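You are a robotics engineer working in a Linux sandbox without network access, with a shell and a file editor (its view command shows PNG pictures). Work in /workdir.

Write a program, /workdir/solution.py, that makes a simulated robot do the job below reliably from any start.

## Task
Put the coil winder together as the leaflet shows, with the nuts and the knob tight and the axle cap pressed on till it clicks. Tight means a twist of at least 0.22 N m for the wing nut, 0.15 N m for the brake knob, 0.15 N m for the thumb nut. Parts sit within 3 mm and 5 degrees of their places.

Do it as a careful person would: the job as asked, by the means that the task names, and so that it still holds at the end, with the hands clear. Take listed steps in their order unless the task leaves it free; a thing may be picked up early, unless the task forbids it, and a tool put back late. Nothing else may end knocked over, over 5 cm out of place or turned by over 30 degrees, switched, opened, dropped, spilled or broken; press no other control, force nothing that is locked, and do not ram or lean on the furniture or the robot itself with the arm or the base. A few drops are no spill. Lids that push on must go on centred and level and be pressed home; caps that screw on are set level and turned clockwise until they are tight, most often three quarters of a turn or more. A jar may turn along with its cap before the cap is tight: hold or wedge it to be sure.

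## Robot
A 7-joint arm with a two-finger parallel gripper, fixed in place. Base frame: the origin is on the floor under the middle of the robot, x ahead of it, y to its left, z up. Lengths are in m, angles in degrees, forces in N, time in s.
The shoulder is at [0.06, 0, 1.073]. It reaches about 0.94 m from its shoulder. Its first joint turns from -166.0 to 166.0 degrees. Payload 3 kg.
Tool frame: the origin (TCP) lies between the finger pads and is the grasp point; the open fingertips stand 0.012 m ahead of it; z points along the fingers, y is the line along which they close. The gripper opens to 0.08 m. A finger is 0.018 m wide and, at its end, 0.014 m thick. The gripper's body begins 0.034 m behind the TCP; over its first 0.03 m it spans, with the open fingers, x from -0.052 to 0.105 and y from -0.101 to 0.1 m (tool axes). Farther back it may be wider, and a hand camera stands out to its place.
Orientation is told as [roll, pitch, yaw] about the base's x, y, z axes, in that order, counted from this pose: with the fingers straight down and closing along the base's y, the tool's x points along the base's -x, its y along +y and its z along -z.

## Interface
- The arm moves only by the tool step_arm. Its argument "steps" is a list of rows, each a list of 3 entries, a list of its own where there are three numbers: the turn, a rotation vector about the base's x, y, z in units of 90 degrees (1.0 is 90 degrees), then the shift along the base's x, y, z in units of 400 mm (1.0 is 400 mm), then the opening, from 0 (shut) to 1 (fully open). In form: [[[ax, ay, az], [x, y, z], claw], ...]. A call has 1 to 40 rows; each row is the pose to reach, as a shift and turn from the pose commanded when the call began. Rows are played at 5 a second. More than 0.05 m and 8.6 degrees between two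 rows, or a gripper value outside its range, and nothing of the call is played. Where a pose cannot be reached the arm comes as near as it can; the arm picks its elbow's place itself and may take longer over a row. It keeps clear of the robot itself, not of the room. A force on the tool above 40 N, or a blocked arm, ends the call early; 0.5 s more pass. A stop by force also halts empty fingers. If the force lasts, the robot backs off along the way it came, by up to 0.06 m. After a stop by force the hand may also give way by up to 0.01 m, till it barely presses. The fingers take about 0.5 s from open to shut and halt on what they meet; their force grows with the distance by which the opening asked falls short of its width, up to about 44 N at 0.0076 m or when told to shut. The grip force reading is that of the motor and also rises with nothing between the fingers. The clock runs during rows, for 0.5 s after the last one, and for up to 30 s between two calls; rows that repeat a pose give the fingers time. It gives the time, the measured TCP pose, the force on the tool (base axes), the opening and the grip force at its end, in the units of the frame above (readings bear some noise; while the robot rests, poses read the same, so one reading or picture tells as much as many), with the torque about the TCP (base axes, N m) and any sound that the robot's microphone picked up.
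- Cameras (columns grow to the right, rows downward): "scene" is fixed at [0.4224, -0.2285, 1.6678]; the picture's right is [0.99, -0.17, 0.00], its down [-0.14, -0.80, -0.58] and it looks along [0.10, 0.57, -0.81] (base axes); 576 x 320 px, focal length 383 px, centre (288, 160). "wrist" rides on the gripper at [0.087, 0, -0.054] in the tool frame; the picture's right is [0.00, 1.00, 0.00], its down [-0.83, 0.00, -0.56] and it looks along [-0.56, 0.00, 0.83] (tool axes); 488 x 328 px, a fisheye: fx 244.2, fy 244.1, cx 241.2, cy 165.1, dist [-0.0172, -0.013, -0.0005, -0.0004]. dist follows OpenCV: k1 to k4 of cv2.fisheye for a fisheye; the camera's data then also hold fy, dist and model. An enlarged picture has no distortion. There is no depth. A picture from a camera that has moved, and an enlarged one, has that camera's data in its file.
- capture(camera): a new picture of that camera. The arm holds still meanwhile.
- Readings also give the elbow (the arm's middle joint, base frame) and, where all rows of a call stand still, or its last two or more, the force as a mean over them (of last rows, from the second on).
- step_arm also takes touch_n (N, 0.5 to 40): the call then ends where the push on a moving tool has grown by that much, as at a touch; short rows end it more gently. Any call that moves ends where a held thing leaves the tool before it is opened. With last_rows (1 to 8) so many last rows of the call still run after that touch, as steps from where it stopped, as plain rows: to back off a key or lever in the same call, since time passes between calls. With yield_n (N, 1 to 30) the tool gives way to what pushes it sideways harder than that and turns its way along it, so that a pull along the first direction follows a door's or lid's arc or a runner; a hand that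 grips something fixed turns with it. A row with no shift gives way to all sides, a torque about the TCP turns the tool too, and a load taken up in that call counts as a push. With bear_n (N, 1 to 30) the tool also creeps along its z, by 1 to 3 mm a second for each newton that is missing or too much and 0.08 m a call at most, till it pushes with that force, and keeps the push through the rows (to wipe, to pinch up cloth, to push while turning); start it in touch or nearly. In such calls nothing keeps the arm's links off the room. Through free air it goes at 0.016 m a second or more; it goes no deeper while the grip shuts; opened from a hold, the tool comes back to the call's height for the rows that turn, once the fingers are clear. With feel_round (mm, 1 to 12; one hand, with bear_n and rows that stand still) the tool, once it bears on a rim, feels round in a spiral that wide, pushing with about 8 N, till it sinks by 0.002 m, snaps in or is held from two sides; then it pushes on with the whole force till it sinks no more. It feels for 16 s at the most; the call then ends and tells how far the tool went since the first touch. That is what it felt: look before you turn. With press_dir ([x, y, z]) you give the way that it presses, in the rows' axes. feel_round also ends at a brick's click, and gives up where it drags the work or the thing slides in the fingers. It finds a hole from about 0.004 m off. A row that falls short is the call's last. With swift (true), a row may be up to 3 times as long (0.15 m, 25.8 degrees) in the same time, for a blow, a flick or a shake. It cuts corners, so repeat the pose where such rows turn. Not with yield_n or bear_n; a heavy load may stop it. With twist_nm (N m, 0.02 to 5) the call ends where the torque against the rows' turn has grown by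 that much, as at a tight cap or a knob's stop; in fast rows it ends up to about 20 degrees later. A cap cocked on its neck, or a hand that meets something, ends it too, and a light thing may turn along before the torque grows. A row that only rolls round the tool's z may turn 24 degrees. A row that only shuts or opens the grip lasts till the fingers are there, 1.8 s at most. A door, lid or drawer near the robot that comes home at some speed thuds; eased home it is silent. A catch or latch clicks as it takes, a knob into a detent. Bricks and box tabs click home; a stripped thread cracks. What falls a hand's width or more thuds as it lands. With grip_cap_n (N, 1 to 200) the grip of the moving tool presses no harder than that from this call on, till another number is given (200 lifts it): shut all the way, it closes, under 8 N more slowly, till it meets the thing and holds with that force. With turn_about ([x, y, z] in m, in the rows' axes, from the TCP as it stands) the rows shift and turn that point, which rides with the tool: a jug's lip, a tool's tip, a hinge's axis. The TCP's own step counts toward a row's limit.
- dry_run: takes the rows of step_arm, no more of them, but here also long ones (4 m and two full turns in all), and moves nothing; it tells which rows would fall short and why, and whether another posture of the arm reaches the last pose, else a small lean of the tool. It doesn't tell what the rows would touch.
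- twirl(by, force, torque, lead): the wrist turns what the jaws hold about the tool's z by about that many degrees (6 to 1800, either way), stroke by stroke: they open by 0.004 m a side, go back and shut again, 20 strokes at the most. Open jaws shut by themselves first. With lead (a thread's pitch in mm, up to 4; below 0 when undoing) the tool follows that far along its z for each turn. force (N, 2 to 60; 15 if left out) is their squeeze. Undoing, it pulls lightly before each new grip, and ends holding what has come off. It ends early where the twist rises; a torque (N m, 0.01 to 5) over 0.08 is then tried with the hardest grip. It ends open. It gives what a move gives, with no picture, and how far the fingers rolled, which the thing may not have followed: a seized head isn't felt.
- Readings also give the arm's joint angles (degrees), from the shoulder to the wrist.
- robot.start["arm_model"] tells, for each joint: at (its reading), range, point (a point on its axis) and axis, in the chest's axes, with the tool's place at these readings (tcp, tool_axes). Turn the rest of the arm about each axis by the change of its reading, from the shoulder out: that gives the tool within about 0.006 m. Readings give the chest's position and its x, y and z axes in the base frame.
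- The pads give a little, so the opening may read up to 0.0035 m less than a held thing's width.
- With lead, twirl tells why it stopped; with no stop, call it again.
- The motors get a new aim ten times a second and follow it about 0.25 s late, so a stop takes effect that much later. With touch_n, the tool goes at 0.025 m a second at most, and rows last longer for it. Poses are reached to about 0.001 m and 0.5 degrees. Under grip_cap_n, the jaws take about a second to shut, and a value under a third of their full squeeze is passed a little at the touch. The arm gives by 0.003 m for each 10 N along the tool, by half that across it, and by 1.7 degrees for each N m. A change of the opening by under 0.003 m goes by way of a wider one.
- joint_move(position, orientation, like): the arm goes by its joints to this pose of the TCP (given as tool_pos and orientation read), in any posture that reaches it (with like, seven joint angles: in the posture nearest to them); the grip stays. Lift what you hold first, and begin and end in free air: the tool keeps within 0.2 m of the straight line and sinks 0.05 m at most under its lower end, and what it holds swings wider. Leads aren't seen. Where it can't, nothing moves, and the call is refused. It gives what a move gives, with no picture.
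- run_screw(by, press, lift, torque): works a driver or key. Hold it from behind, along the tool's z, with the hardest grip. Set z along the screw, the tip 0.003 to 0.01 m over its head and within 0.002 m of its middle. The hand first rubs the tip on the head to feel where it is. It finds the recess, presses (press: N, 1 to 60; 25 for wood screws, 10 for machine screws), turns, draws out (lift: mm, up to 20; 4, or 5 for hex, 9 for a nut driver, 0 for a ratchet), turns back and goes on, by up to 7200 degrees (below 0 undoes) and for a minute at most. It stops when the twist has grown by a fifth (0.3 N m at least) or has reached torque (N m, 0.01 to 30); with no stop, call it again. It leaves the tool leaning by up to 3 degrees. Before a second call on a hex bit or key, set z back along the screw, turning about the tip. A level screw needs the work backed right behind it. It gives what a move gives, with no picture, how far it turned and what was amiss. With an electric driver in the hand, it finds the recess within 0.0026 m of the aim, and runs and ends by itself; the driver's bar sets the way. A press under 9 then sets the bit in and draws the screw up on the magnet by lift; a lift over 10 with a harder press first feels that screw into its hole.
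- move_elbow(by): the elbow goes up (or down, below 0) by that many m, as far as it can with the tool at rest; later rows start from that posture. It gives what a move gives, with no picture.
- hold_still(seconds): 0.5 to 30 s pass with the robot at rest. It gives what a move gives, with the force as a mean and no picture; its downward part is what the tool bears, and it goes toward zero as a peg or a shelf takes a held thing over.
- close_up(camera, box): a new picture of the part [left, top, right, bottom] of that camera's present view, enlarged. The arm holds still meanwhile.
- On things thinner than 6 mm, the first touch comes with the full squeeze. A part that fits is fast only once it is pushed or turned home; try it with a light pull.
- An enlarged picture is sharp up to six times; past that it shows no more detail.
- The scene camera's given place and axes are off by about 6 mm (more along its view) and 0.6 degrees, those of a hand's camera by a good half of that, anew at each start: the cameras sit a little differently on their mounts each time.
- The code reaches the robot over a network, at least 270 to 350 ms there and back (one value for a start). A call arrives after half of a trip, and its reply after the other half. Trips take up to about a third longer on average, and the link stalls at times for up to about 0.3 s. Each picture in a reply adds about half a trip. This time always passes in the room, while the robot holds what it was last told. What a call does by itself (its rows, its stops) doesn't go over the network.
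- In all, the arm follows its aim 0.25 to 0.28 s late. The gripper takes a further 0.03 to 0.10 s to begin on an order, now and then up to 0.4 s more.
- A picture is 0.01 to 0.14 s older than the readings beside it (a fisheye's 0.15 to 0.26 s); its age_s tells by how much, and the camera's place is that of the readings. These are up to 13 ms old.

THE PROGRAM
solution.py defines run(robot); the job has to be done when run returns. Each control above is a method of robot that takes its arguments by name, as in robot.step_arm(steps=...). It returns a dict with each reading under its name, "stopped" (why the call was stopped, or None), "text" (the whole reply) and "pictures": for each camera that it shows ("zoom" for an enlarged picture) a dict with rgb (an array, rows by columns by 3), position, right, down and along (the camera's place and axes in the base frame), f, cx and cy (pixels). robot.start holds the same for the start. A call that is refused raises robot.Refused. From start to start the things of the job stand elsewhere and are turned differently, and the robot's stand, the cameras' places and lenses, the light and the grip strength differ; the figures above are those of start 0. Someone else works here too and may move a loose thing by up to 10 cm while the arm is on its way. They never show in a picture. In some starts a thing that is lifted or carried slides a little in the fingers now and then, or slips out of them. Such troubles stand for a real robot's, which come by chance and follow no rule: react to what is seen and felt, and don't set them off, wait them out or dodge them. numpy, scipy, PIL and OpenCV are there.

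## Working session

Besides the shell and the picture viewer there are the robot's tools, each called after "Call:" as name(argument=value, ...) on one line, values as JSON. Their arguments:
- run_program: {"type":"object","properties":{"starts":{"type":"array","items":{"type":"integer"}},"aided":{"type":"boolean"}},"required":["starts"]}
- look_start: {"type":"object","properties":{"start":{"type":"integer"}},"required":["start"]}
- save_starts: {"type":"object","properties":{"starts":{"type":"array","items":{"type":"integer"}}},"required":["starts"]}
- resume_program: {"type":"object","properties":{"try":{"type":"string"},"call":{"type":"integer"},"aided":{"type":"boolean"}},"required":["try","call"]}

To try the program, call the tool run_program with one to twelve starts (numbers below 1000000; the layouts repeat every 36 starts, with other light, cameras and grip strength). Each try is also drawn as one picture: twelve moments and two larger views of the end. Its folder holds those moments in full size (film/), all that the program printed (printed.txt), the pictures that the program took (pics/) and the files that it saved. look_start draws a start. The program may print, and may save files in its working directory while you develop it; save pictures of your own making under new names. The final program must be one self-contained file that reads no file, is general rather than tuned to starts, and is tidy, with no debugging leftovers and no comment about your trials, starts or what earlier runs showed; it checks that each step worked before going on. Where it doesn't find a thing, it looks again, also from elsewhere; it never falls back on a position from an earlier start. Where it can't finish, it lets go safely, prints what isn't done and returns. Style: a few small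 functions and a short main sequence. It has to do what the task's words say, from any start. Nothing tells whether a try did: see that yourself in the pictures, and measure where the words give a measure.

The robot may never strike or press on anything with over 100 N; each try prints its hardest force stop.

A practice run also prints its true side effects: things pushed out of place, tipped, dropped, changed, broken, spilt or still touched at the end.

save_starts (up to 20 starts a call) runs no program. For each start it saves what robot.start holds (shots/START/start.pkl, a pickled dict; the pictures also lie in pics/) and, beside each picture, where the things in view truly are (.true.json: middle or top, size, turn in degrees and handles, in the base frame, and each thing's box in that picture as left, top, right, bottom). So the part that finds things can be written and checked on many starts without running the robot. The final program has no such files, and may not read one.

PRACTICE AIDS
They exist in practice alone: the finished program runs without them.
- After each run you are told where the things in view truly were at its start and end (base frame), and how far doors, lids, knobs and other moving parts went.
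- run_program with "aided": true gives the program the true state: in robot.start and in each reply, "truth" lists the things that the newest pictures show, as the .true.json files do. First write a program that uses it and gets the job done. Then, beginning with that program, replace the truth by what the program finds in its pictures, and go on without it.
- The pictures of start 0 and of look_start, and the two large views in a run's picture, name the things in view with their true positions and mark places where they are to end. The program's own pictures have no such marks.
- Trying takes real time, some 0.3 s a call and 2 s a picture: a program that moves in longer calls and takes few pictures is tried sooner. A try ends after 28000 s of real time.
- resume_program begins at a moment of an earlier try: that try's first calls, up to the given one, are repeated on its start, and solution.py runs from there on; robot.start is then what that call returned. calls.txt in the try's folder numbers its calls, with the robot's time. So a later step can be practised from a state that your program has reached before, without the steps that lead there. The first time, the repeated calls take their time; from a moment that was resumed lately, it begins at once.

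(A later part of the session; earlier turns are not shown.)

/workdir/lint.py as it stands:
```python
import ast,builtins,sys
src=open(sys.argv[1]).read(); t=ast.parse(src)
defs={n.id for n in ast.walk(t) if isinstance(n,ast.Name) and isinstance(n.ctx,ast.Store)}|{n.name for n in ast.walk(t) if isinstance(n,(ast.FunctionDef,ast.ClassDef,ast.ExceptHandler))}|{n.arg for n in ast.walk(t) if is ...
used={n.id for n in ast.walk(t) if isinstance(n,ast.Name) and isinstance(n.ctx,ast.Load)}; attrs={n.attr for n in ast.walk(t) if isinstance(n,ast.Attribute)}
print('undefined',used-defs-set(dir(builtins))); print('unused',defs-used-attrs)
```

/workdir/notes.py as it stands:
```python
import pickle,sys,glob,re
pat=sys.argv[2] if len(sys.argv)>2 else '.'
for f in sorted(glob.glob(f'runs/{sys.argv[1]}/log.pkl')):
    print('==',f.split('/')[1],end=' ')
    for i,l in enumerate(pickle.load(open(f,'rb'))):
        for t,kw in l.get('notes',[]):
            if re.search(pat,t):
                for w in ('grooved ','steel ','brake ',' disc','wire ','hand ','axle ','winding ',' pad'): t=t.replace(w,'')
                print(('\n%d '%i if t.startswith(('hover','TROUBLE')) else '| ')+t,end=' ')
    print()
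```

Call:
run_program(starts=[239,29,303,305,306,308,309,310,311,312,314,315], aided=true)

```text
start 239: the program ran to its end; ended at 1437 s after 864 calls; force stops 0; side effects: none; picture: runs/037_start239/film.png
truly, at the start (base frame, m): cork disc middle [0.243, -0.665, 0.744], turned -51.0 degrees; wire spool middle [0.533, -0.05, 0.765], turned -56.0 degrees; felt pad middle [0.333, -0.241, 0.744], turned -28.0 degrees; felt pad middle [0.101, -0.621, 0.744], turned 65.0 degrees; steel spring middle [0.537, -0.2, 0.75], turned 69.0 degrees; grooved roller middle [0.559, -0.314, 0.746], turned 87.0 degrees; grooved roller middle [0.213, -0.318, 0.746], turned 170.0 degrees; grooved roller middle [0.145, -0.368, 0.746], turned -139.0 degrees; grooved roller middle [0.182, -0.394, 0.746], turned -137.0 degrees; grooved roller middle [0.135, -0.51, 0.746], turned -56.0 degrees; roller cover middle [-0.067, -0.538, 0.744], turned 154.0 degrees; hand wheel middle [0.214, -0.565, 0.762], turned 79.0 degrees; winding mandrel middle [0.641, -0.287, 0.81], turned -141.0 degrees; wing nut middle [0.628, -0.041, 0.75], turned -127.0 degrees; brake knob middle [0.265, -0.165, 0.746], turned 60.0 degrees; thumb nut middle [0.472, -0.118, 0.744], turned -63.0 degrees
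truly, at the end (base frame, m): wire spool middle [0.477, -0.287, 0.789], turned -86.0 degrees; felt pad middle [0.424, -0.322, 0.76], turned 2.0 degrees; felt pad middle [0.424, -0.323, 0.768], turned 104.0 degrees; grooved roller middle [0.343, -0.389, 0.762], turned -54.0 degrees; grooved roller middle [0.386, -0.346, 0.762], turned -166.0 degrees; grooved roller middle [0.369, -0.393, 0.762], turned -36.0 degrees; roller cover middle [0.372, -0.375, 0.773], turned -135.0 degrees; hand wheel middle [0.295, -0.486, 0.798], turned -135.0 degrees; winding mandrel middle [0.305, -0.447, 0.82], turned -170.0 degrees; wing nut middle [0.477, -0.286, 0.824], turned 178.0 degrees; brake knob middle [0.424, -0.322, 0.798], turned -44.0 degrees; thumb nut middle [0.396, -0.399, 0.782], turned 77.0 degrees; thumb nut middle [0.348, -0.351, 0.782], turned -92.0 degrees; axle cap middle [0.295, -0.486, 0.8], turned -110.0 degrees; coil winder leaflet middle [0.529, -0.574, 0.873], turned -143.0 degrees; wooden block middle [0.641, -0.287, 0.753], turned -141.0 degrees
The thumb nut is tight at 0.26 N m.
The thumb nut is tight at 0.26 N m.
The brake knob: the fingers met something on the way down.
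The brake knob is tight at 0.26 N m.
The wing nut is tight at 0.35 N m.
The coil winder is put together.
## calls 865 sim 1436.9 real 1653

start 29: the program ran to its end; ended at 1574 s after 1019 calls; force stops 0; side effects: none; picture: runs/037_start29/film.png
truly, at the start (base frame, m): cork disc middle [0.702, -0.448, 0.744], turned 13.0 degrees; wire spool middle [0.407, 0.124, 0.765], turned -56.0 degrees; felt pad middle [0.717, 0.337, 0.744], turned 103.0 degrees; felt pad middle [0.428, -0.289, 0.744], turned 70.0 degrees; steel spring middle [0.431, -0.007, 0.75], turned -128.0 degrees; grooved roller middle [0.43, -0.214, 0.746], turned -34.0 degrees; grooved roller middle [0.72, -0.186, 0.746], turned 87.0 degrees; grooved roller middle [0.442, -0.091, 0.746], turned -23.0 degrees; grooved roller middle [0.72, -0.027, 0.746], turned -170.0 degrees; grooved roller middle [0.672, 0.022, 0.746], turned -36.0 degrees; roller cover middle [0.475, -0.444, 0.744], turned 27.0 degrees; hand wheel middle [0.576, -0.381, 0.762], turned -15.0 degrees; winding mandrel middle [0.568, 0.315, 0.81], turned -64.0 degrees; wing nut middle [0.691, 0.457, 0.75], turned -78.0 degrees; brake knob middle [0.41, 0.334, 0.746], turned 117.0 degrees; thumb nut middle [0.553, 0.248, 0.744], turned 63.0 degrees
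truly, at the end (base frame, m): wire spool middle [0.59, 0.135, 0.789], turned -66.0 degrees; felt pad middle [0.578, 0.072, 0.76], turned 52.0 degrees; felt pad middle [0.578, 0.072, 0.768], turned 120.0 degrees; grooved roller middle [0.568, -0.032, 0.762], turned 86.0 degrees; grooved roller middle [0.568, 0.028, 0.762], turned -84.0 degrees; roller cover middle [0.579, -0.002, 0.773], turned 90.0 degrees; hand wheel middle [0.602, -0.135, 0.798], turned -90.0 degrees; winding mandrel middle [0.582, -0.1, 0.82], turned -104.0 degrees; wing nut middle [0.59, 0.135, 0.824], turned -133.0 degrees; brake knob middle [0.578, 0.072, 0.798], turned -127.0 degrees; thumb nut middle [0.612, -0.002, 0.782], turned -101.0 degrees; thumb nut middle [0.544, -0.002, 0.782], turned -77.0 degrees; axle cap middle [0.602, -0.135, 0.8], turned -124.0 degrees; coil winder leaflet middle [0.851, 0.044, 0.873], turned -92.0 degrees
The thumb nut is tight at 0.18 N m.
The thumb nut is tight at 0.17 N m.
The brake knob is tight at 0.27 N m.
The wing nut is tight at 0.34 N m.
The coil winder is put together.
## calls 1020 sim 1574.2 real 1852

start 303: the program ran to its end; ended at 1520 s after 893 calls; force stops 0; side effects: none; picture: runs/037_start303/film.png
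truly, at the start (base frame, m): cork disc middle [0.661, 0.386, 0.744], turned -46.0 degrees; wire spool middle [0.285, 0.751, 0.765], turned -105.0 degrees; felt pad middle [0.401, 0.646, 0.744], turned -98.0 degrees; felt pad middle [0.553, 0.146, 0.744], turned -18.0 degrees; steel spring middle [0.236, 0.839, 0.75], turned -150.0 degrees; grooved roller middle [0.315, 0.307, 0.746], turned -90.0 degrees; grooved roller middle [0.28, 0.441, 0.746], turned 61.0 degrees; grooved roller middle [0.703, 0.217, 0.746], turned 28.0 degrees; grooved roller middle [0.339, 0.357, 0.746], turned -63.0 degrees; grooved roller middle [0.484, 0.239, 0.746], turned 35.0 degrees; roller cover middle [0.447, 0.156, 0.744], turned -44.0 degrees; hand wheel middle [0.593, 0.272, 0.762], turned -142.0 degrees; winding mandrel middle [0.081, 0.696, 0.81], turned -52.0 degrees; wing nut middle [0.002, 0.715, 0.75], turned 89.0 degrees; brake knob middle [0.105, 0.475, 0.746], turned 110.0 degrees; thumb nut middle [0.214, 0.536, 0.744], turned 77.0 degrees
truly, at the end (base frame, m): wire spool middle [0.322, 0.583, 0.789], turned -115.0 degrees; felt pad middle [0.358, 0.53, 0.76], turned -126.0 degrees; felt pad middle [0.358, 0.531, 0.768], turned 4.0 degrees; grooved roller middle [0.424, 0.449, 0.762], turned -119.0 degrees; grooved roller middle [0.382, 0.492, 0.762], turned -8.0 degrees; grooved roller middle [0.428, 0.475, 0.762], turned 138.0 degrees; roller cover middle [0.41, 0.479, 0.773], turned -45.0 degrees; hand wheel middle [0.521, 0.401, 0.798], turned -45.0 degrees; winding mandrel middle [0.482, 0.412, 0.82], turned -91.0 degrees; wing nut middle [0.322, 0.583, 0.824], turned 98.0 degrees; brake knob middle [0.358, 0.53, 0.798], turned -119.0 degrees; thumb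 nut middle [0.386, 0.454, 0.782], turned 54.0 degrees; thumb nut middle [0.434, 0.502, 0.782], turned -45.0 degrees; axle cap middle [0.521, 0.401, 0.8], turned 18.0 degrees; coil winder leaflet middle [0.609, 0.657, 0.873], turned -44.0 degrees
The roller cover: it slipped out of the fingers.
The thumb nut: it slipped out of the fingers.
The thumb nut is tight at 0.25 N m.
The thumb nut is tight at 0.24 N m.
The brake knob is tight at 0.23 N m.
The wing nut: it does not lie as it seemed to.
The wing nut: it does not lie as it seemed to.
The wing nut is tight at 0.31 N m.
The coil winder is put together.
## calls 894 sim 1519.4 real 1735

start 305: the program ran to its end; ended at 1417 s after 857 calls; force stops 0; side effects: none; picture: runs/037_start305/film.png
truly, at the start (base frame, m): cork disc middle [0.609, 0.263, 0.744], turned -144.0 degrees; wire spool middle [0.155, 0.426, 0.765], turned 66.0 degrees; felt pad middle [-0.011, 0.585, 0.744], turned -111.0 degrees; felt pad middle [0.341, 0.229, 0.744], turned 125.0 degrees; steel spring middle [0.062, 0.565, 0.75], turned 63.0 degrees; grooved roller middle [0.315, 0.272, 0.746], turned 13.0 degrees; grooved roller middle [0.195, 0.577, 0.746], turned 64.0 degrees; grooved roller middle [0.262, 0.383, 0.746], turned 155.0 degrees; grooved roller middle [0.676, 0.275, 0.746], turned 56.0 degrees; grooved roller middle [0.511, 0.066, 0.746], turned 128.0 degrees; roller cover middle [0.743, 0.171, 0.744], turned -141.0 degrees; hand wheel middle [0.691, 0.37, 0.762], turned -177.0 degrees; winding mandrel middle [0.147, 0.626, 0.81], turned -45.0 degrees; wing nut middle [0.26, 0.77, 0.75], turned -45.0 degrees; brake knob middle [0.267, 0.299, 0.746], turned -170.0 degrees; thumb nut middle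 [0.107, 0.8, 0.744], turned -61.0 degrees
truly, at the end (base frame, m): wire spool middle [0.321, 0.513, 0.789], turned 56.0 degrees; felt pad middle [0.358, 0.459, 0.76], turned -160.0 degrees; felt pad middle [0.358, 0.459, 0.768], turned -151.0 degrees; grooved roller middle [0.382, 0.421, 0.762], turned 145.0 degrees; grooved roller middle [0.424, 0.379, 0.762], turned 28.0 degrees; roller cover middle [0.41, 0.407, 0.773], turned -45.0 degrees; hand wheel middle [0.521, 0.33, 0.798], turned -45.0 degrees; winding mandrel middle [0.482, 0.341, 0.82], turned -85.0 degrees; wing nut middle [0.322, 0.513, 0.824], turned -83.0 degrees; brake knob middle [0.358, 0.46, 0.798], turned 172.0 degrees; thumb nut middle [0.386, 0.383, 0.782], turned 90.0 degrees; thumb nut middle [0.434, 0.431, 0.782], turned -159.0 degrees; axle cap middle [0.521, 0.33, 0.8], turned -118.0 degrees; coil winder leaflet middle [0.518, 0.632, 0.873], turned -58.0 degrees
The thumb nut is tight at 0.25 N m.
The thumb nut is tight at 0.27 N m.
The felt pad: the fingers did not get hold of it.
The brake knob is tight at 0.26 N m.
The wing nut is tight at 0.35 N m.
The coil winder is put together.
## calls 858 sim 1416.4 real 1662

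start 306: the program ran to its end; ended at 1714 s after 1160 calls; force stops 0; side effects: none; picture: runs/037_start306/film.png
truly, at the start (base frame, m): cork disc middle [0.828, 0.229, 0.744], turned 119.0 degrees; wire spool middle [0.296, 0.448, 0.765], turned 31.0 degrees; felt pad middle [0.338, 0.192, 0.744], turned 48.0 degrees; felt pad middle [0.477, 0.253, 0.744], turned 0.0 degrees; steel spring middle [0.254, 0.724, 0.75], turned -31.0 degrees; grooved roller middle [0.562, 0.196, 0.746], turned -125.0 degrees; grooved roller middle [0.581, 0.029, 0.746], turned -31.0 degrees; grooved roller middle [0.721, 0.138, 0.746], turned 51.0 degrees; grooved roller middle [0.462, 0.162, 0.746], turned -67.0 degrees; grooved roller middle [0.411, 0.287, 0.746], turned 58.0 degrees; roller cover middle [0.816, 0.027, 0.744], turned -40.0 degrees; hand wheel middle [0.814, 0.355, 0.762], turned 26.0 degrees; winding mandrel middle [0.231, 0.582, 0.81], turned -33.0 degrees; wing nut middle [0.208, 0.499, 0.75], turned -170.0 degrees; brake knob middle [0.153, 0.591, 0.746], turned -86.0 degrees; thumb nut middle [0.362, 0.352, 0.744], turned -39.0 degrees
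truly, at the end (base frame, m): wire spool middle [0.428, 0.477, 0.789], turned 21.0 degrees; felt pad middle [0.464, 0.424, 0.768], turned 58.0 degrees; felt pad middle [0.464, 0.424, 0.76], turned 50.0 degrees; grooved roller middle [0.53, 0.344, 0.762], turned -129.0 degrees; grooved roller middle [0.487, 0.386, 0.762], turned -10.0 degrees; roller cover middle [0.517, 0.372, 0.773], turned -45.0 degrees; hand wheel middle [0.627, 0.295, 0.798], turned -45.0 degrees; winding mandrel middle [0.589, 0.305, 0.82], turned -72.0 degrees; wing nut middle [0.428, 0.477, 0.824], turned -94.0 degrees; brake knob middle [0.464, 0.424, 0.798], turned -152.0 degrees; thumb nut middle [0.492, 0.348, 0.782], turned -71.0 degrees; thumb nut middle [0.54, 0.396, 0.782], turned -79.0 degrees; axle cap middle [0.627, 0.295, 0.8], turned 132.0 degrees; coil winder leaflet middle [0.612, 0.61, 0.873], turned -40.0 degrees
The thumb nut is tight at 0.18 N m.
The thumb nut is tight at 0.16 N m.
The brake knob is tight at 0.27 N m.
The wing nut is tight at 0.33 N m.
The coil winder is put together.
## calls 1161 sim 1714.1 real 2055

start 308: the program ran to its end; ended at 1378 s after 843 calls; force stops 0; side effects: none; picture: runs/037_start308/film.png
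truly, at the start (base frame, m): cork disc middle [0.611, -0.381, 0.744], turned -159.0 degrees; wire spool middle [0.515, 0.443, 0.765], turned -172.0 degrees; felt pad middle [0.466, -0.112, 0.744], turned 115.0 degrees; felt pad middle [0.675, -0.441, 0.744], turned 98.0 degrees; steel spring middle [0.441, -0.019, 0.75], turned 69.0 degrees; grooved roller middle [0.384, -0.105, 0.746], turned -161.0 degrees; grooved roller middle [0.533, -0.33, 0.746], turned -112.0 degrees; grooved roller middle [0.444, -0.164, 0.746], turned 3.0 degrees; grooved roller middle [0.41, 0.032, 0.746], turned 174.0 degrees; grooved roller middle [0.567, 0.241, 0.746], turned -62.0 degrees; roller cover middle [0.482, -0.464, 0.744], turned -3.0 degrees; hand wheel middle [0.414, -0.318, 0.762], turned -116.0 degrees; winding mandrel middle [0.738, 0.245, 0.81], turned -70.0 degrees; wing nut middle [0.537, 0.179, 0.75], turned -139.0 degrees; brake knob middle [0.369, 0.217, 0.746], turned -110.0 degrees; thumb nut middle [0.441, 0.082, 0.744], turned 98.0 degrees
truly, at the end (base frame, m): wire spool middle [0.589, 0.085, 0.789], turned 148.0 degrees; felt pad middle [0.578, 0.022, 0.768], turned -115.0 degrees; felt pad middle [0.578, 0.022, 0.76], turned 148.0 degrees; grooved roller middle [0.568, -0.082, 0.762], turned -108.0 degrees; grooved roller middle [0.568, -0.022, 0.762], turned 93.0 degrees; roller cover middle [0.578, -0.051, 0.773], turned 90.0 degrees; hand wheel middle [0.602, -0.185, 0.798], turned -90.0 degrees; winding mandrel middle [0.582, -0.15, 0.82], turned -110.0 degrees; brake knob middle [0.578, 0.022, 0.798], turned -5.0 degrees; thumb nut middle [0.544, -0.052, 0.782], turned 165.0 degrees; thumb nut middle [0.612, -0.052, 0.782], turned -67.0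 degrees; axle cap middle [0.602, -0.185, 0.8], turned -42.0 degrees; coil winder leaflet middle [0.839, -0.078, 0.873], turned -77.0 degrees
The thumb nut is tight at 0.25 N m.
The thumb nut is tight at 0.24 N m.
The brake knob is tight at 0.30 N m.
The wing nut is tight at 0.35 N m.
The coil winder is put together.
## calls 844 sim 1378.3 real 1691

start 309: the program ran to its end; ended at 1551 s after 895 calls; force stops 0; side effects: none; picture: runs/037_start309/film.png
truly, at the start (base frame, m): cork disc middle [0.549, -0.386, 0.744], turned 151.0 degrees; wire spool middle [0.49, 0.299, 0.765], turned -168.0 degrees; felt pad middle [0.31, 0.291, 0.744], turned 80.0 degrees; felt pad middle [0.321, -0.268, 0.744], turned 114.0 degrees; steel spring middle [0.512, 0.387, 0.75], turned -51.0 degrees; grooved roller middle [0.647, 0.241, 0.746], turned 83.0 degrees; grooved roller middle [0.345, -0.067, 0.746], turned -11.0 degrees; grooved roller middle [0.426, 0.083, 0.746], turned 101.0 degrees; grooved roller middle [0.438, 0.193, 0.746], turned 114.0 degrees; grooved roller middle [0.698, -0.175, 0.746], turned 81.0 degrees; roller cover middle [0.453, -0.325, 0.744], turned -17.0 degrees; hand wheel middle [0.413, -0.167, 0.762], turned -98.0 degrees; winding mandrel middle [0.612, 0.355, 0.81], turned -102.0 degrees; wing nut middle [0.316, 0.158, 0.75], turned 58.0 degrees; brake knob middle [0.757, 0.4, 0.746], turned 101.0 degrees; thumb nut middle [0.451, 0.412, 0.744], turned 91.0 degrees
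truly, at the end (base frame, m): wire spool middle [0.539, 0.185, 0.789], turned -178.0 degrees; felt pad middle [0.528, 0.122, 0.768], turned -69.0 degrees; felt pad middle [0.528, 0.122, 0.76], turned 173.0 degrees; grooved roller middle [0.518, 0.078, 0.762], turned -167.0 degrees; grooved roller middle [0.518, 0.018, 0.762], turned 73.0 degrees; roller cover middle [0.528, 0.048, 0.773], turned 90.0 degrees; hand wheel middle [0.552, -0.085, 0.798], turned -90.0 degrees; winding mandrel middle [0.532, -0.05, 0.82], turned -143.0 degrees; wing nut middle [0.54, 0.185, 0.824], turned 52.0 degrees; brake knob middle [0.528, 0.122, 0.798], turned -137.0 degrees; thumb nut middle [0.494, 0.048, 0.782], turned -131.0 degrees; thumb nut middle [0.562, 0.048, 0.782], turned 36.0 degrees; axle cap middle [0.552, -0.085, 0.8], turned -125.0 degrees; coil winder leaflet middle [0.783, 0.121, 0.873], turned -88.0 degrees
The grooved roller: it slipped out of the fingers.
The grooved roller: it has slid in the fingers.
The thumb nut is tight at 0.28 N m.
The thumb nut is tight at 0.31 N m.
The brake knob is tight at 0.28 N m.
The wing nut is tight at 0.31 N m.
The hand wheel: it does not lie as it seemed to.
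The coil winder is put together.
## calls 896 sim 1550.4 real 1796

start 310: the program ran to its end; ended at 1493 s after 988 calls; force stops 0; side effects: none; picture: runs/037_start310/film.png
truly, at the start (base frame, m): cork disc middle [0.591, 0.303, 0.744], turned 9.0 degrees; wire spool middle [0.271, 0.688, 0.765], turned -180.0 degrees; felt pad middle [0.25, 0.294, 0.744], turned 159.0 degrees; felt pad middle [0.698, 0.168, 0.744], turned -34.0 degrees; steel spring middle [0.483, 0.271, 0.75], turned -172.0 degrees; grooved roller middle [0.378, 0.298, 0.746], turned -18.0 degrees; grooved roller middle [0.204, 0.609, 0.746], turned -10.0 degrees; grooved roller middle [0.585, 0.015, 0.746], turned 143.0 degrees; grooved roller middle [0.612, 0.1, 0.746], turned -69.0 degrees; grooved roller middle [0.259, 0.387, 0.746], turned -7.0 degrees; roller cover middle [0.503, 0.194, 0.744], turned -55.0 degrees; hand wheel middle [0.421, 0.122, 0.762], turned 172.0 degrees; winding mandrel middle [0.254, 0.79, 0.81], turned -44.0 degrees; wing nut middle [0.053, 0.592, 0.75], turned 131.0 degrees; brake knob middle [0.188, 0.392, 0.746], turned -152.0 degrees; thumb nut middle [0.166, 0.637, 0.744], turned 32.0 degrees
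truly, at the end (base frame, m): wire spool middle [0.286, 0.548, 0.789], turned 170.0 degrees; felt pad middle [0.323, 0.495, 0.768], turned 169.0 degrees; felt pad middle [0.322, 0.495, 0.76], turned 17.0 degrees; grooved roller middle [0.346, 0.457, 0.762], turned 83.0 degrees; grooved roller middle [0.388, 0.414, 0.762], turned -60.0 degrees; grooved roller middle [0.392, 0.439, 0.762], turned -160.0 degrees; roller cover middle [0.374, 0.443, 0.773], turned -45.0 degrees; hand wheel middle [0.486, 0.366, 0.798], turned -46.0 degrees; winding mandrel middle [0.447, 0.376, 0.82], turned -74.0 degrees; wing nut middle [0.286, 0.548, 0.824], turned 101.0 degrees; brake knob middle [0.322, 0.495, 0.798], turned -175.0 degrees; thumb nut middle [0.399, 0.467, 0.782], turned -164.0 degrees; thumb nut middle [0.351, 0.419, 0.782], turned -179.0 degrees; axle cap middle [0.486, 0.366, 0.8], turned -109.0 degrees; coil winder leaflet middle [0.575, 0.589, 0.873], turned -40.0 degrees
The thumb nut is tight at 0.21 N m.
The thumb nut is tight at 0.21 N m.
The brake knob is tight at 0.27 N m.
The wing nut is tight at 0.33 N m.
The coil winder is put together.
## calls 989 sim 1492.4 real 1822

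start 311: the program ran to its end; ended at 1798 s after 1085 calls; force stops 0; side effects: none; picture: runs/037_start311/film.png
truly, at the start (base frame, m): cork disc middle [0.243, -0.665, 0.744], turned -51.0 degrees; wire spool middle [0.533, -0.05, 0.765], turned -56.0 degrees; felt pad middle [0.333, -0.241, 0.744], turned -28.0 degrees; felt pad middle [0.101, -0.621, 0.744], turned 65.0 degrees; grooved roller middle [0.559, -0.314, 0.746], turned 87.0 degrees; grooved roller middle [0.213, -0.318, 0.746], turned 170.0 degrees; grooved roller middle [0.145, -0.368, 0.746], turned -139.0 degrees; grooved roller middle [0.182, -0.394, 0.746], turned -137.0 degrees; grooved roller middle [0.135, -0.51, 0.746], turned -56.0 degrees; roller cover middle [-0.067, -0.538, 0.744], turned 154.0 degrees; hand wheel middle [0.214, -0.565, 0.762], turned 79.0 degrees; winding mandrel middle [0.641, -0.287, 0.81], turned -141.0 degrees; wing nut middle [0.628, -0.041, 0.75], turned -127.0 degrees; brake knob middle [0.265, -0.165, 0.746], turned 60.0 degrees; thumb nut middle [0.472, -0.118, 0.744], turned -63.0 degrees; thumb nut middle [0.143, -0.428, 0.744], turned -31.0 degrees
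truly, at the end (base frame, m): wire spool middle [0.478, -0.287, 0.789], turned -86.0 degrees; felt pad middle [0.424, -0.323, 0.768], turned 2.0 degrees; felt pad middle [0.424, -0.323, 0.76], turned 125.0 degrees; grooved roller middle [0.344, -0.389, 0.762], turned -60.0 degrees; grooved roller middle [0.369, -0.392, 0.762], turned 140.0 degrees; grooved roller middle [0.386, -0.346, 0.762], turned -47.0 degrees; roller cover middle [0.372, -0.375, 0.773], turned -135.0 degrees; hand wheel middle [0.295, -0.486, 0.798], turned -135.0 degrees; winding mandrel middle [0.306, -0.447, 0.82], turned -171.0 degrees; wing nut middle [0.477, -0.286, 0.824], turned 179.0 degrees; brake knob middle [0.424, -0.322, 0.798], turned -45.0 degrees; thumb nut middle [0.396, -0.399, 0.782], turned 76.0 degrees; thumb nut middle [0.348, -0.351, 0.782], turned -98.0 degrees; axle cap middle [0.295, -0.486, 0.8], turned -110.0 degrees; coil winder leaflet middle [0.529, -0.574, 0.873], turned -143.0 degrees; wooden block middle [0.641, -0.287, 0.753], turned -141.0 degrees
The grooved roller: it slipped out of the fingers.
The roller cover: it slipped out of the fingers.
The roller cover: it slipped out of the fingers.
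The thumb nut: it has slid in the fingers.
The thumb nut is tight at 0.22 N m.
The thumb nut is tight at 0.19 N m.
The brake knob is tight at 0.28 N m.
The wing nut is tight at 0.33 N m.
The coil winder is put together.
## calls 1086 sim 1797.3 real 2012

start 312: the program ran to its end; ended at 1470 s after 847 calls; force stops 0; side effects: none; picture: runs/037_start312/film.png
truly, at the start (base frame, m): cork disc middle [0.8, 0.25, 0.744], turned 118.0 degrees; wire spool middle [0.277, 0.783, 0.765], turned 17.0 degrees; felt pad middle [0.285, 0.484, 0.744], turned -8.0 degrees; felt pad middle [0.398, 0.29, 0.744], turned 14.0 degrees; steel spring middle [0.207, 0.352, 0.75], turned 44.0 degrees; grooved roller middle [0.279, 0.625, 0.746], turned 81.0 degrees; grooved roller middle [0.082, 0.52, 0.746], turned -34.0 degrees; grooved roller middle [0.647, 0.104, 0.746], turned -66.0 degrees; grooved roller middle [0.42, 0.351, 0.746], turned -95.0 degrees; grooved roller middle [0.419, 0.208, 0.746], turned -121.0 degrees; roller cover middle [0.648, 0.188, 0.744], turned -135.0 degrees; hand wheel middle [0.687, 0.036, 0.762], turned 136.0 degrees; winding mandrel middle [0.189, 0.744, 0.81], turned -48.0 degrees; wing nut middle [0.321, 0.415, 0.75], turned -11.0 degrees; brake knob middle [0.326, 0.652, 0.746], turned 53.0 degrees; thumb nut middle [0.099, 0.599, 0.744], turned -162.0 degrees
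truly, at the end (base frame, m): wire spool middle [0.357, 0.548, 0.789], turned 17.0 degrees; felt pad middle [0.393, 0.495, 0.76], turned -58.0 degrees; felt pad middle [0.393, 0.495, 0.768], turned 44.0 degrees; grooved roller middle [0.459, 0.414, 0.762], turned -91.0 degrees; grooved roller middle [0.417, 0.457, 0.762], turned 5.0 degrees; grooved roller middle [0.464, 0.439, 0.762], turned -142.0 degrees; roller cover middle [0.445, 0.443, 0.773], turned -45.0 degrees; hand wheel middle [0.557, 0.366, 0.798], turned -46.0 degrees; winding mandrel middle [0.518, 0.376, 0.82], turned -88.0 degrees; wing nut middle [0.357, 0.548, 0.824], turned 93.0 degrees; brake knob middle [0.393, 0.495, 0.798], turned 17.0 degrees; thumb nut middle [0.421, 0.419, 0.782], turned 74.0 degrees; thumb nut middle [0.47, 0.467, 0.782], turned -180.0 degrees; axle cap middle [0.556, 0.366, 0.8], turned -162.0 degrees; coil winder leaflet middle [0.662, 0.552, 0.873], turned -47.0 degrees
The thumb nut: it slipped out of the fingers.
The thumb nut is tight at 0.30 N m.
The thumb nut is tight at 0.26 N m.
The brake knob is tight at 0.33 N m.
The wing nut: it does not lie as it seemed to.
The wing nut is tight at 0.43 N m.
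The coil winder is put together.
## calls 848 sim 1469.7 real 1684

start 314: the program ran to its end; ended at 1783 s after 1073 calls; force stops 0; side effects: none; picture: runs/037_start314/film.png
truly, at the start (base frame, m): cork disc middle [0.472, -0.112, 0.744], turned 128.0 degrees; wire spool middle [0.419, 0.165, 0.765], turned 102.0 degrees; felt pad middle [0.385, -0.086, 0.744], turned 80.0 degrees; felt pad middle [0.676, -0.5, 0.744], turned -7.0 degrees; steel spring middle [0.513, -0.046, 0.75], turned -22.0 degrees; grooved roller middle [0.384, -0.316, 0.746], turned -125.0 degrees; grooved roller middle [0.401, 0.0, 0.746], turned -173.0 degrees; grooved roller middle [0.438, -0.322, 0.746], turned 18.0 degrees; grooved roller middle [0.624, -0.277, 0.746], turned -84.0 degrees; grooved roller middle [0.676, -0.041, 0.746], turned 172.0 degrees; roller cover middle [0.516, -0.471, 0.744], turned 60.0 degrees; hand wheel middle [0.738, -0.418, 0.762], turned 125.0 degrees; winding mandrel middle [0.527, 0.179, 0.81], turned -125.0 degrees; wing nut middle [0.528, 0.382, 0.75], turned 56.0 degrees; brake knob middle [0.414, 0.084, 0.746], turned 159.0 degrees; thumb nut middle [0.512, 0.26, 0.744], turned 147.0 degrees
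truly, at the end (base frame, m): wire spool middle [0.59, 0.086, 0.789], turned 111.0 degrees; felt pad middle [0.578, 0.022, 0.76], turned 91.0 degrees; felt pad middle [0.578, 0.022, 0.768], turned 31.0 degrees; grooved roller middle [0.588, -0.067, 0.762], turned 137.0 degrees; grooved roller middle [0.568, -0.082, 0.762], turned -138.0 degrees; roller cover middle [0.578, -0.051, 0.773], turned 90.0 degrees; hand wheel middle [0.602, -0.184, 0.798], turned -97.0 degrees; winding mandrel middle [0.582, -0.15, 0.82], turned -166.0 degrees; wing nut middle [0.59, 0.085, 0.824], turned 42.0 degrees; brake knob middle [0.578, 0.022, 0.798], turned 123.0 degrees; thumb nut middle [0.544, -0.052, 0.782], turned -7.0 degrees; thumb nut middle [0.612, -0.052, 0.782], turned -48.0 degrees; axle cap middle [0.602, -0.185, 0.8], turned 57.0 degrees; coil winder leaflet middle [0.844, -0.075, 0.873], turned -102.0 degrees; wooden block middle [0.527, 0.179, 0.753], turned -125.0 degrees
The grooved roller: it slipped out of the fingers.
The roller cover: it slipped out of the fingers.
While putting it down: it slipped out of the fingers.
The thumb nut is tight at 0.30 N m.
The thumb nut is tight at 0.26 N m.
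The felt pad: it has slid in the fingers.
The brake knob is tight at 0.26 N m.
The wing nut is tight at 0.35 N m.
The coil winder is put together.
## calls 1074 sim 1783.3 real 1906

start 315: the program ran to its end; ended at 1503 s after 914 calls; force stops 0; side effects: none; picture: runs/037_start315/film.png
truly, at the start (base frame, m): cork disc middle [0.41, -0.172, 0.744], turned 100.0 degrees; wire spool middle [0.569, 0.432, 0.765], turned -147.0 degrees; felt pad middle [0.403, -0.038, 0.744], turned -168.0 degrees; felt pad middle [0.495, -0.088, 0.744], turned 14.0 degrees; steel spring middle [0.541, 0.149, 0.75], turned 64.0 degrees; grooved roller middle [0.722, 0.117, 0.746], turned 113.0 degrees; grooved roller middle [0.483, 0.049, 0.746], turned -18.0 degrees; grooved roller middle [0.55, -0.141, 0.746], turned 130.0 degrees; grooved roller middle [0.662, -0.148, 0.746], turned -23.0 degrees; grooved roller middle [0.437, -0.114, 0.746], turned 26.0 degrees; roller cover middle [0.577, -0.259, 0.744], turned 179.0 degrees; hand wheel middle [0.766, -0.23, 0.762], turned -36.0 degrees; winding mandrel middle [0.731, 0.375, 0.81], turned -63.0 degrees; wing nut middle [0.48, 0.294, 0.75], turned 39.0 degrees; brake knob middle [0.657, 0.357, 0.746], turned 143.0 degrees; thumb nut middle [0.454, 0.142, 0.744], turned -173.0 degrees
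truly, at the end (base frame, m): wire spool middle [0.64, 0.235, 0.789], turned -167.0 degrees; felt pad middle [0.628, 0.172, 0.76], turned -145.0 degrees; felt pad middle [0.628, 0.172, 0.768], turned 34.0 degrees; grooved roller middle [0.618, 0.068, 0.762], turned -175.0 degrees; grooved roller middle [0.618, 0.128, 0.762], turned 106.0 degrees; roller cover middle [0.628, 0.098, 0.773], turned -90.0 degrees; hand wheel middle [0.652, -0.035, 0.798], turned -90.0 degrees; winding mandrel middle [0.632, 0.0, 0.82], turned -93.0 degrees; wing nut middle [0.64, 0.235, 0.824], turned 51.0 degrees; brake knob middle [0.628, 0.172, 0.798], turned 53.0 degrees; thumb nut middle [0.662, 0.098, 0.782], turned 98.0 degrees; thumb nut middle [0.594, 0.098, 0.782], turned -153.0 degrees; axle cap middle [0.652, -0.035, 0.8], turned -150.0 degrees; coil winder leaflet middle [0.887, 0.096, 0.873], turned -80.0 degrees
The grooved roller: it has slid in the fingers.
The grooved roller: it slipped out of the fingers.
The thumb nut is tight at 0.29 N m.
The thumb nut is tight at 0.29 N m.
The brake knob is tight at 0.31 N m.
The wing nut: it slipped out of the fingers.
The wing nut is tight at 0.38 N m.
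The coil winder is put together.
## calls 915 sim 1502.4 real 1798
```

```bash
cd /workdir && ls && cat final.sh mk.sh && wc -l src/*.py && python3 notes.py 037_start314 'wheel|cap|mandrel' | head -60
```

```text
c1.py
c2.py
data
dev.py
dump.py
ed.py
final.sh
fs.py
geo.py
heard.py
lg.py
lint.py
margins.py
mk.sh
mont.py
notes.py
old
pics
qq.py
res.py
runs
shots
show.py
solution.py
src
st.py
start0
t1.py
t10.py
t11.py
t12.py
t13.py
t14.py
t15.py
t16.py
t17.py
t18.py
t19.py
t2.py
t20.py
t21.py
t22.py
t3.py
t4.py
t5.py
t6.py
t7.py
t8.py
t9.py
tw.py
v
xlib.py
xp.py
cat src/[a-e].py | grep -v '#DEV' > solution.py; python3 -c "import ast;ast.parse(open('solution.py').read())"; python3 lint.py solution.py; wc solution.py; md5sum solution.py; date
cat src/[a-e].py src/rec.py > solution.py; python3 -c "import ast;ast.parse(open('solution.py').read())"; date
  289 src/a.py
  443 src/b.py
  267 src/c.py
  565 src/d.py
   48 src/rec.py
 1612 total
== 037_start314 
974 hover wheel 0.44 [-0.6 -0.6 0. ] 220.0 0 | down wheel [340. 60. 0.] -0.1 0 [ 0. 0.4 -0.3] 
994 hover wheel 0.4 [ 0.8 -0. 0. ] 218.42 0 | held wheel 0.25 [0.7 0.1 0. ] 57.3 | held wheel 0.21 [ 0. -0.1 0. ] 57.3 | check wheel 0.4 [ 0. -0.3 0. ] -6.5 
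1021 hover cap 0.58 [ 0. -0.2 0. ] 40.0 0 | held cap 0.29 [0. 0.1 0. ] 17.1 | held cap 0.29 [-0.2 -0.3 -0. ] 17.1 | check cap 0.51 [-0.4 -0.1 0. ] 0.0 
1050 hover mandrel 0.48 [ 0.1 -0.3 0. ] 40.0 0 | held mandrel 0.3 [-0.1 -0.2 0. ] 5.9 | held mandrel 0.36 [0. 0.2 0. ] 5.9 | check mandrel 0.49 [ 0.4 -0.1 0. ] 0.0 
```

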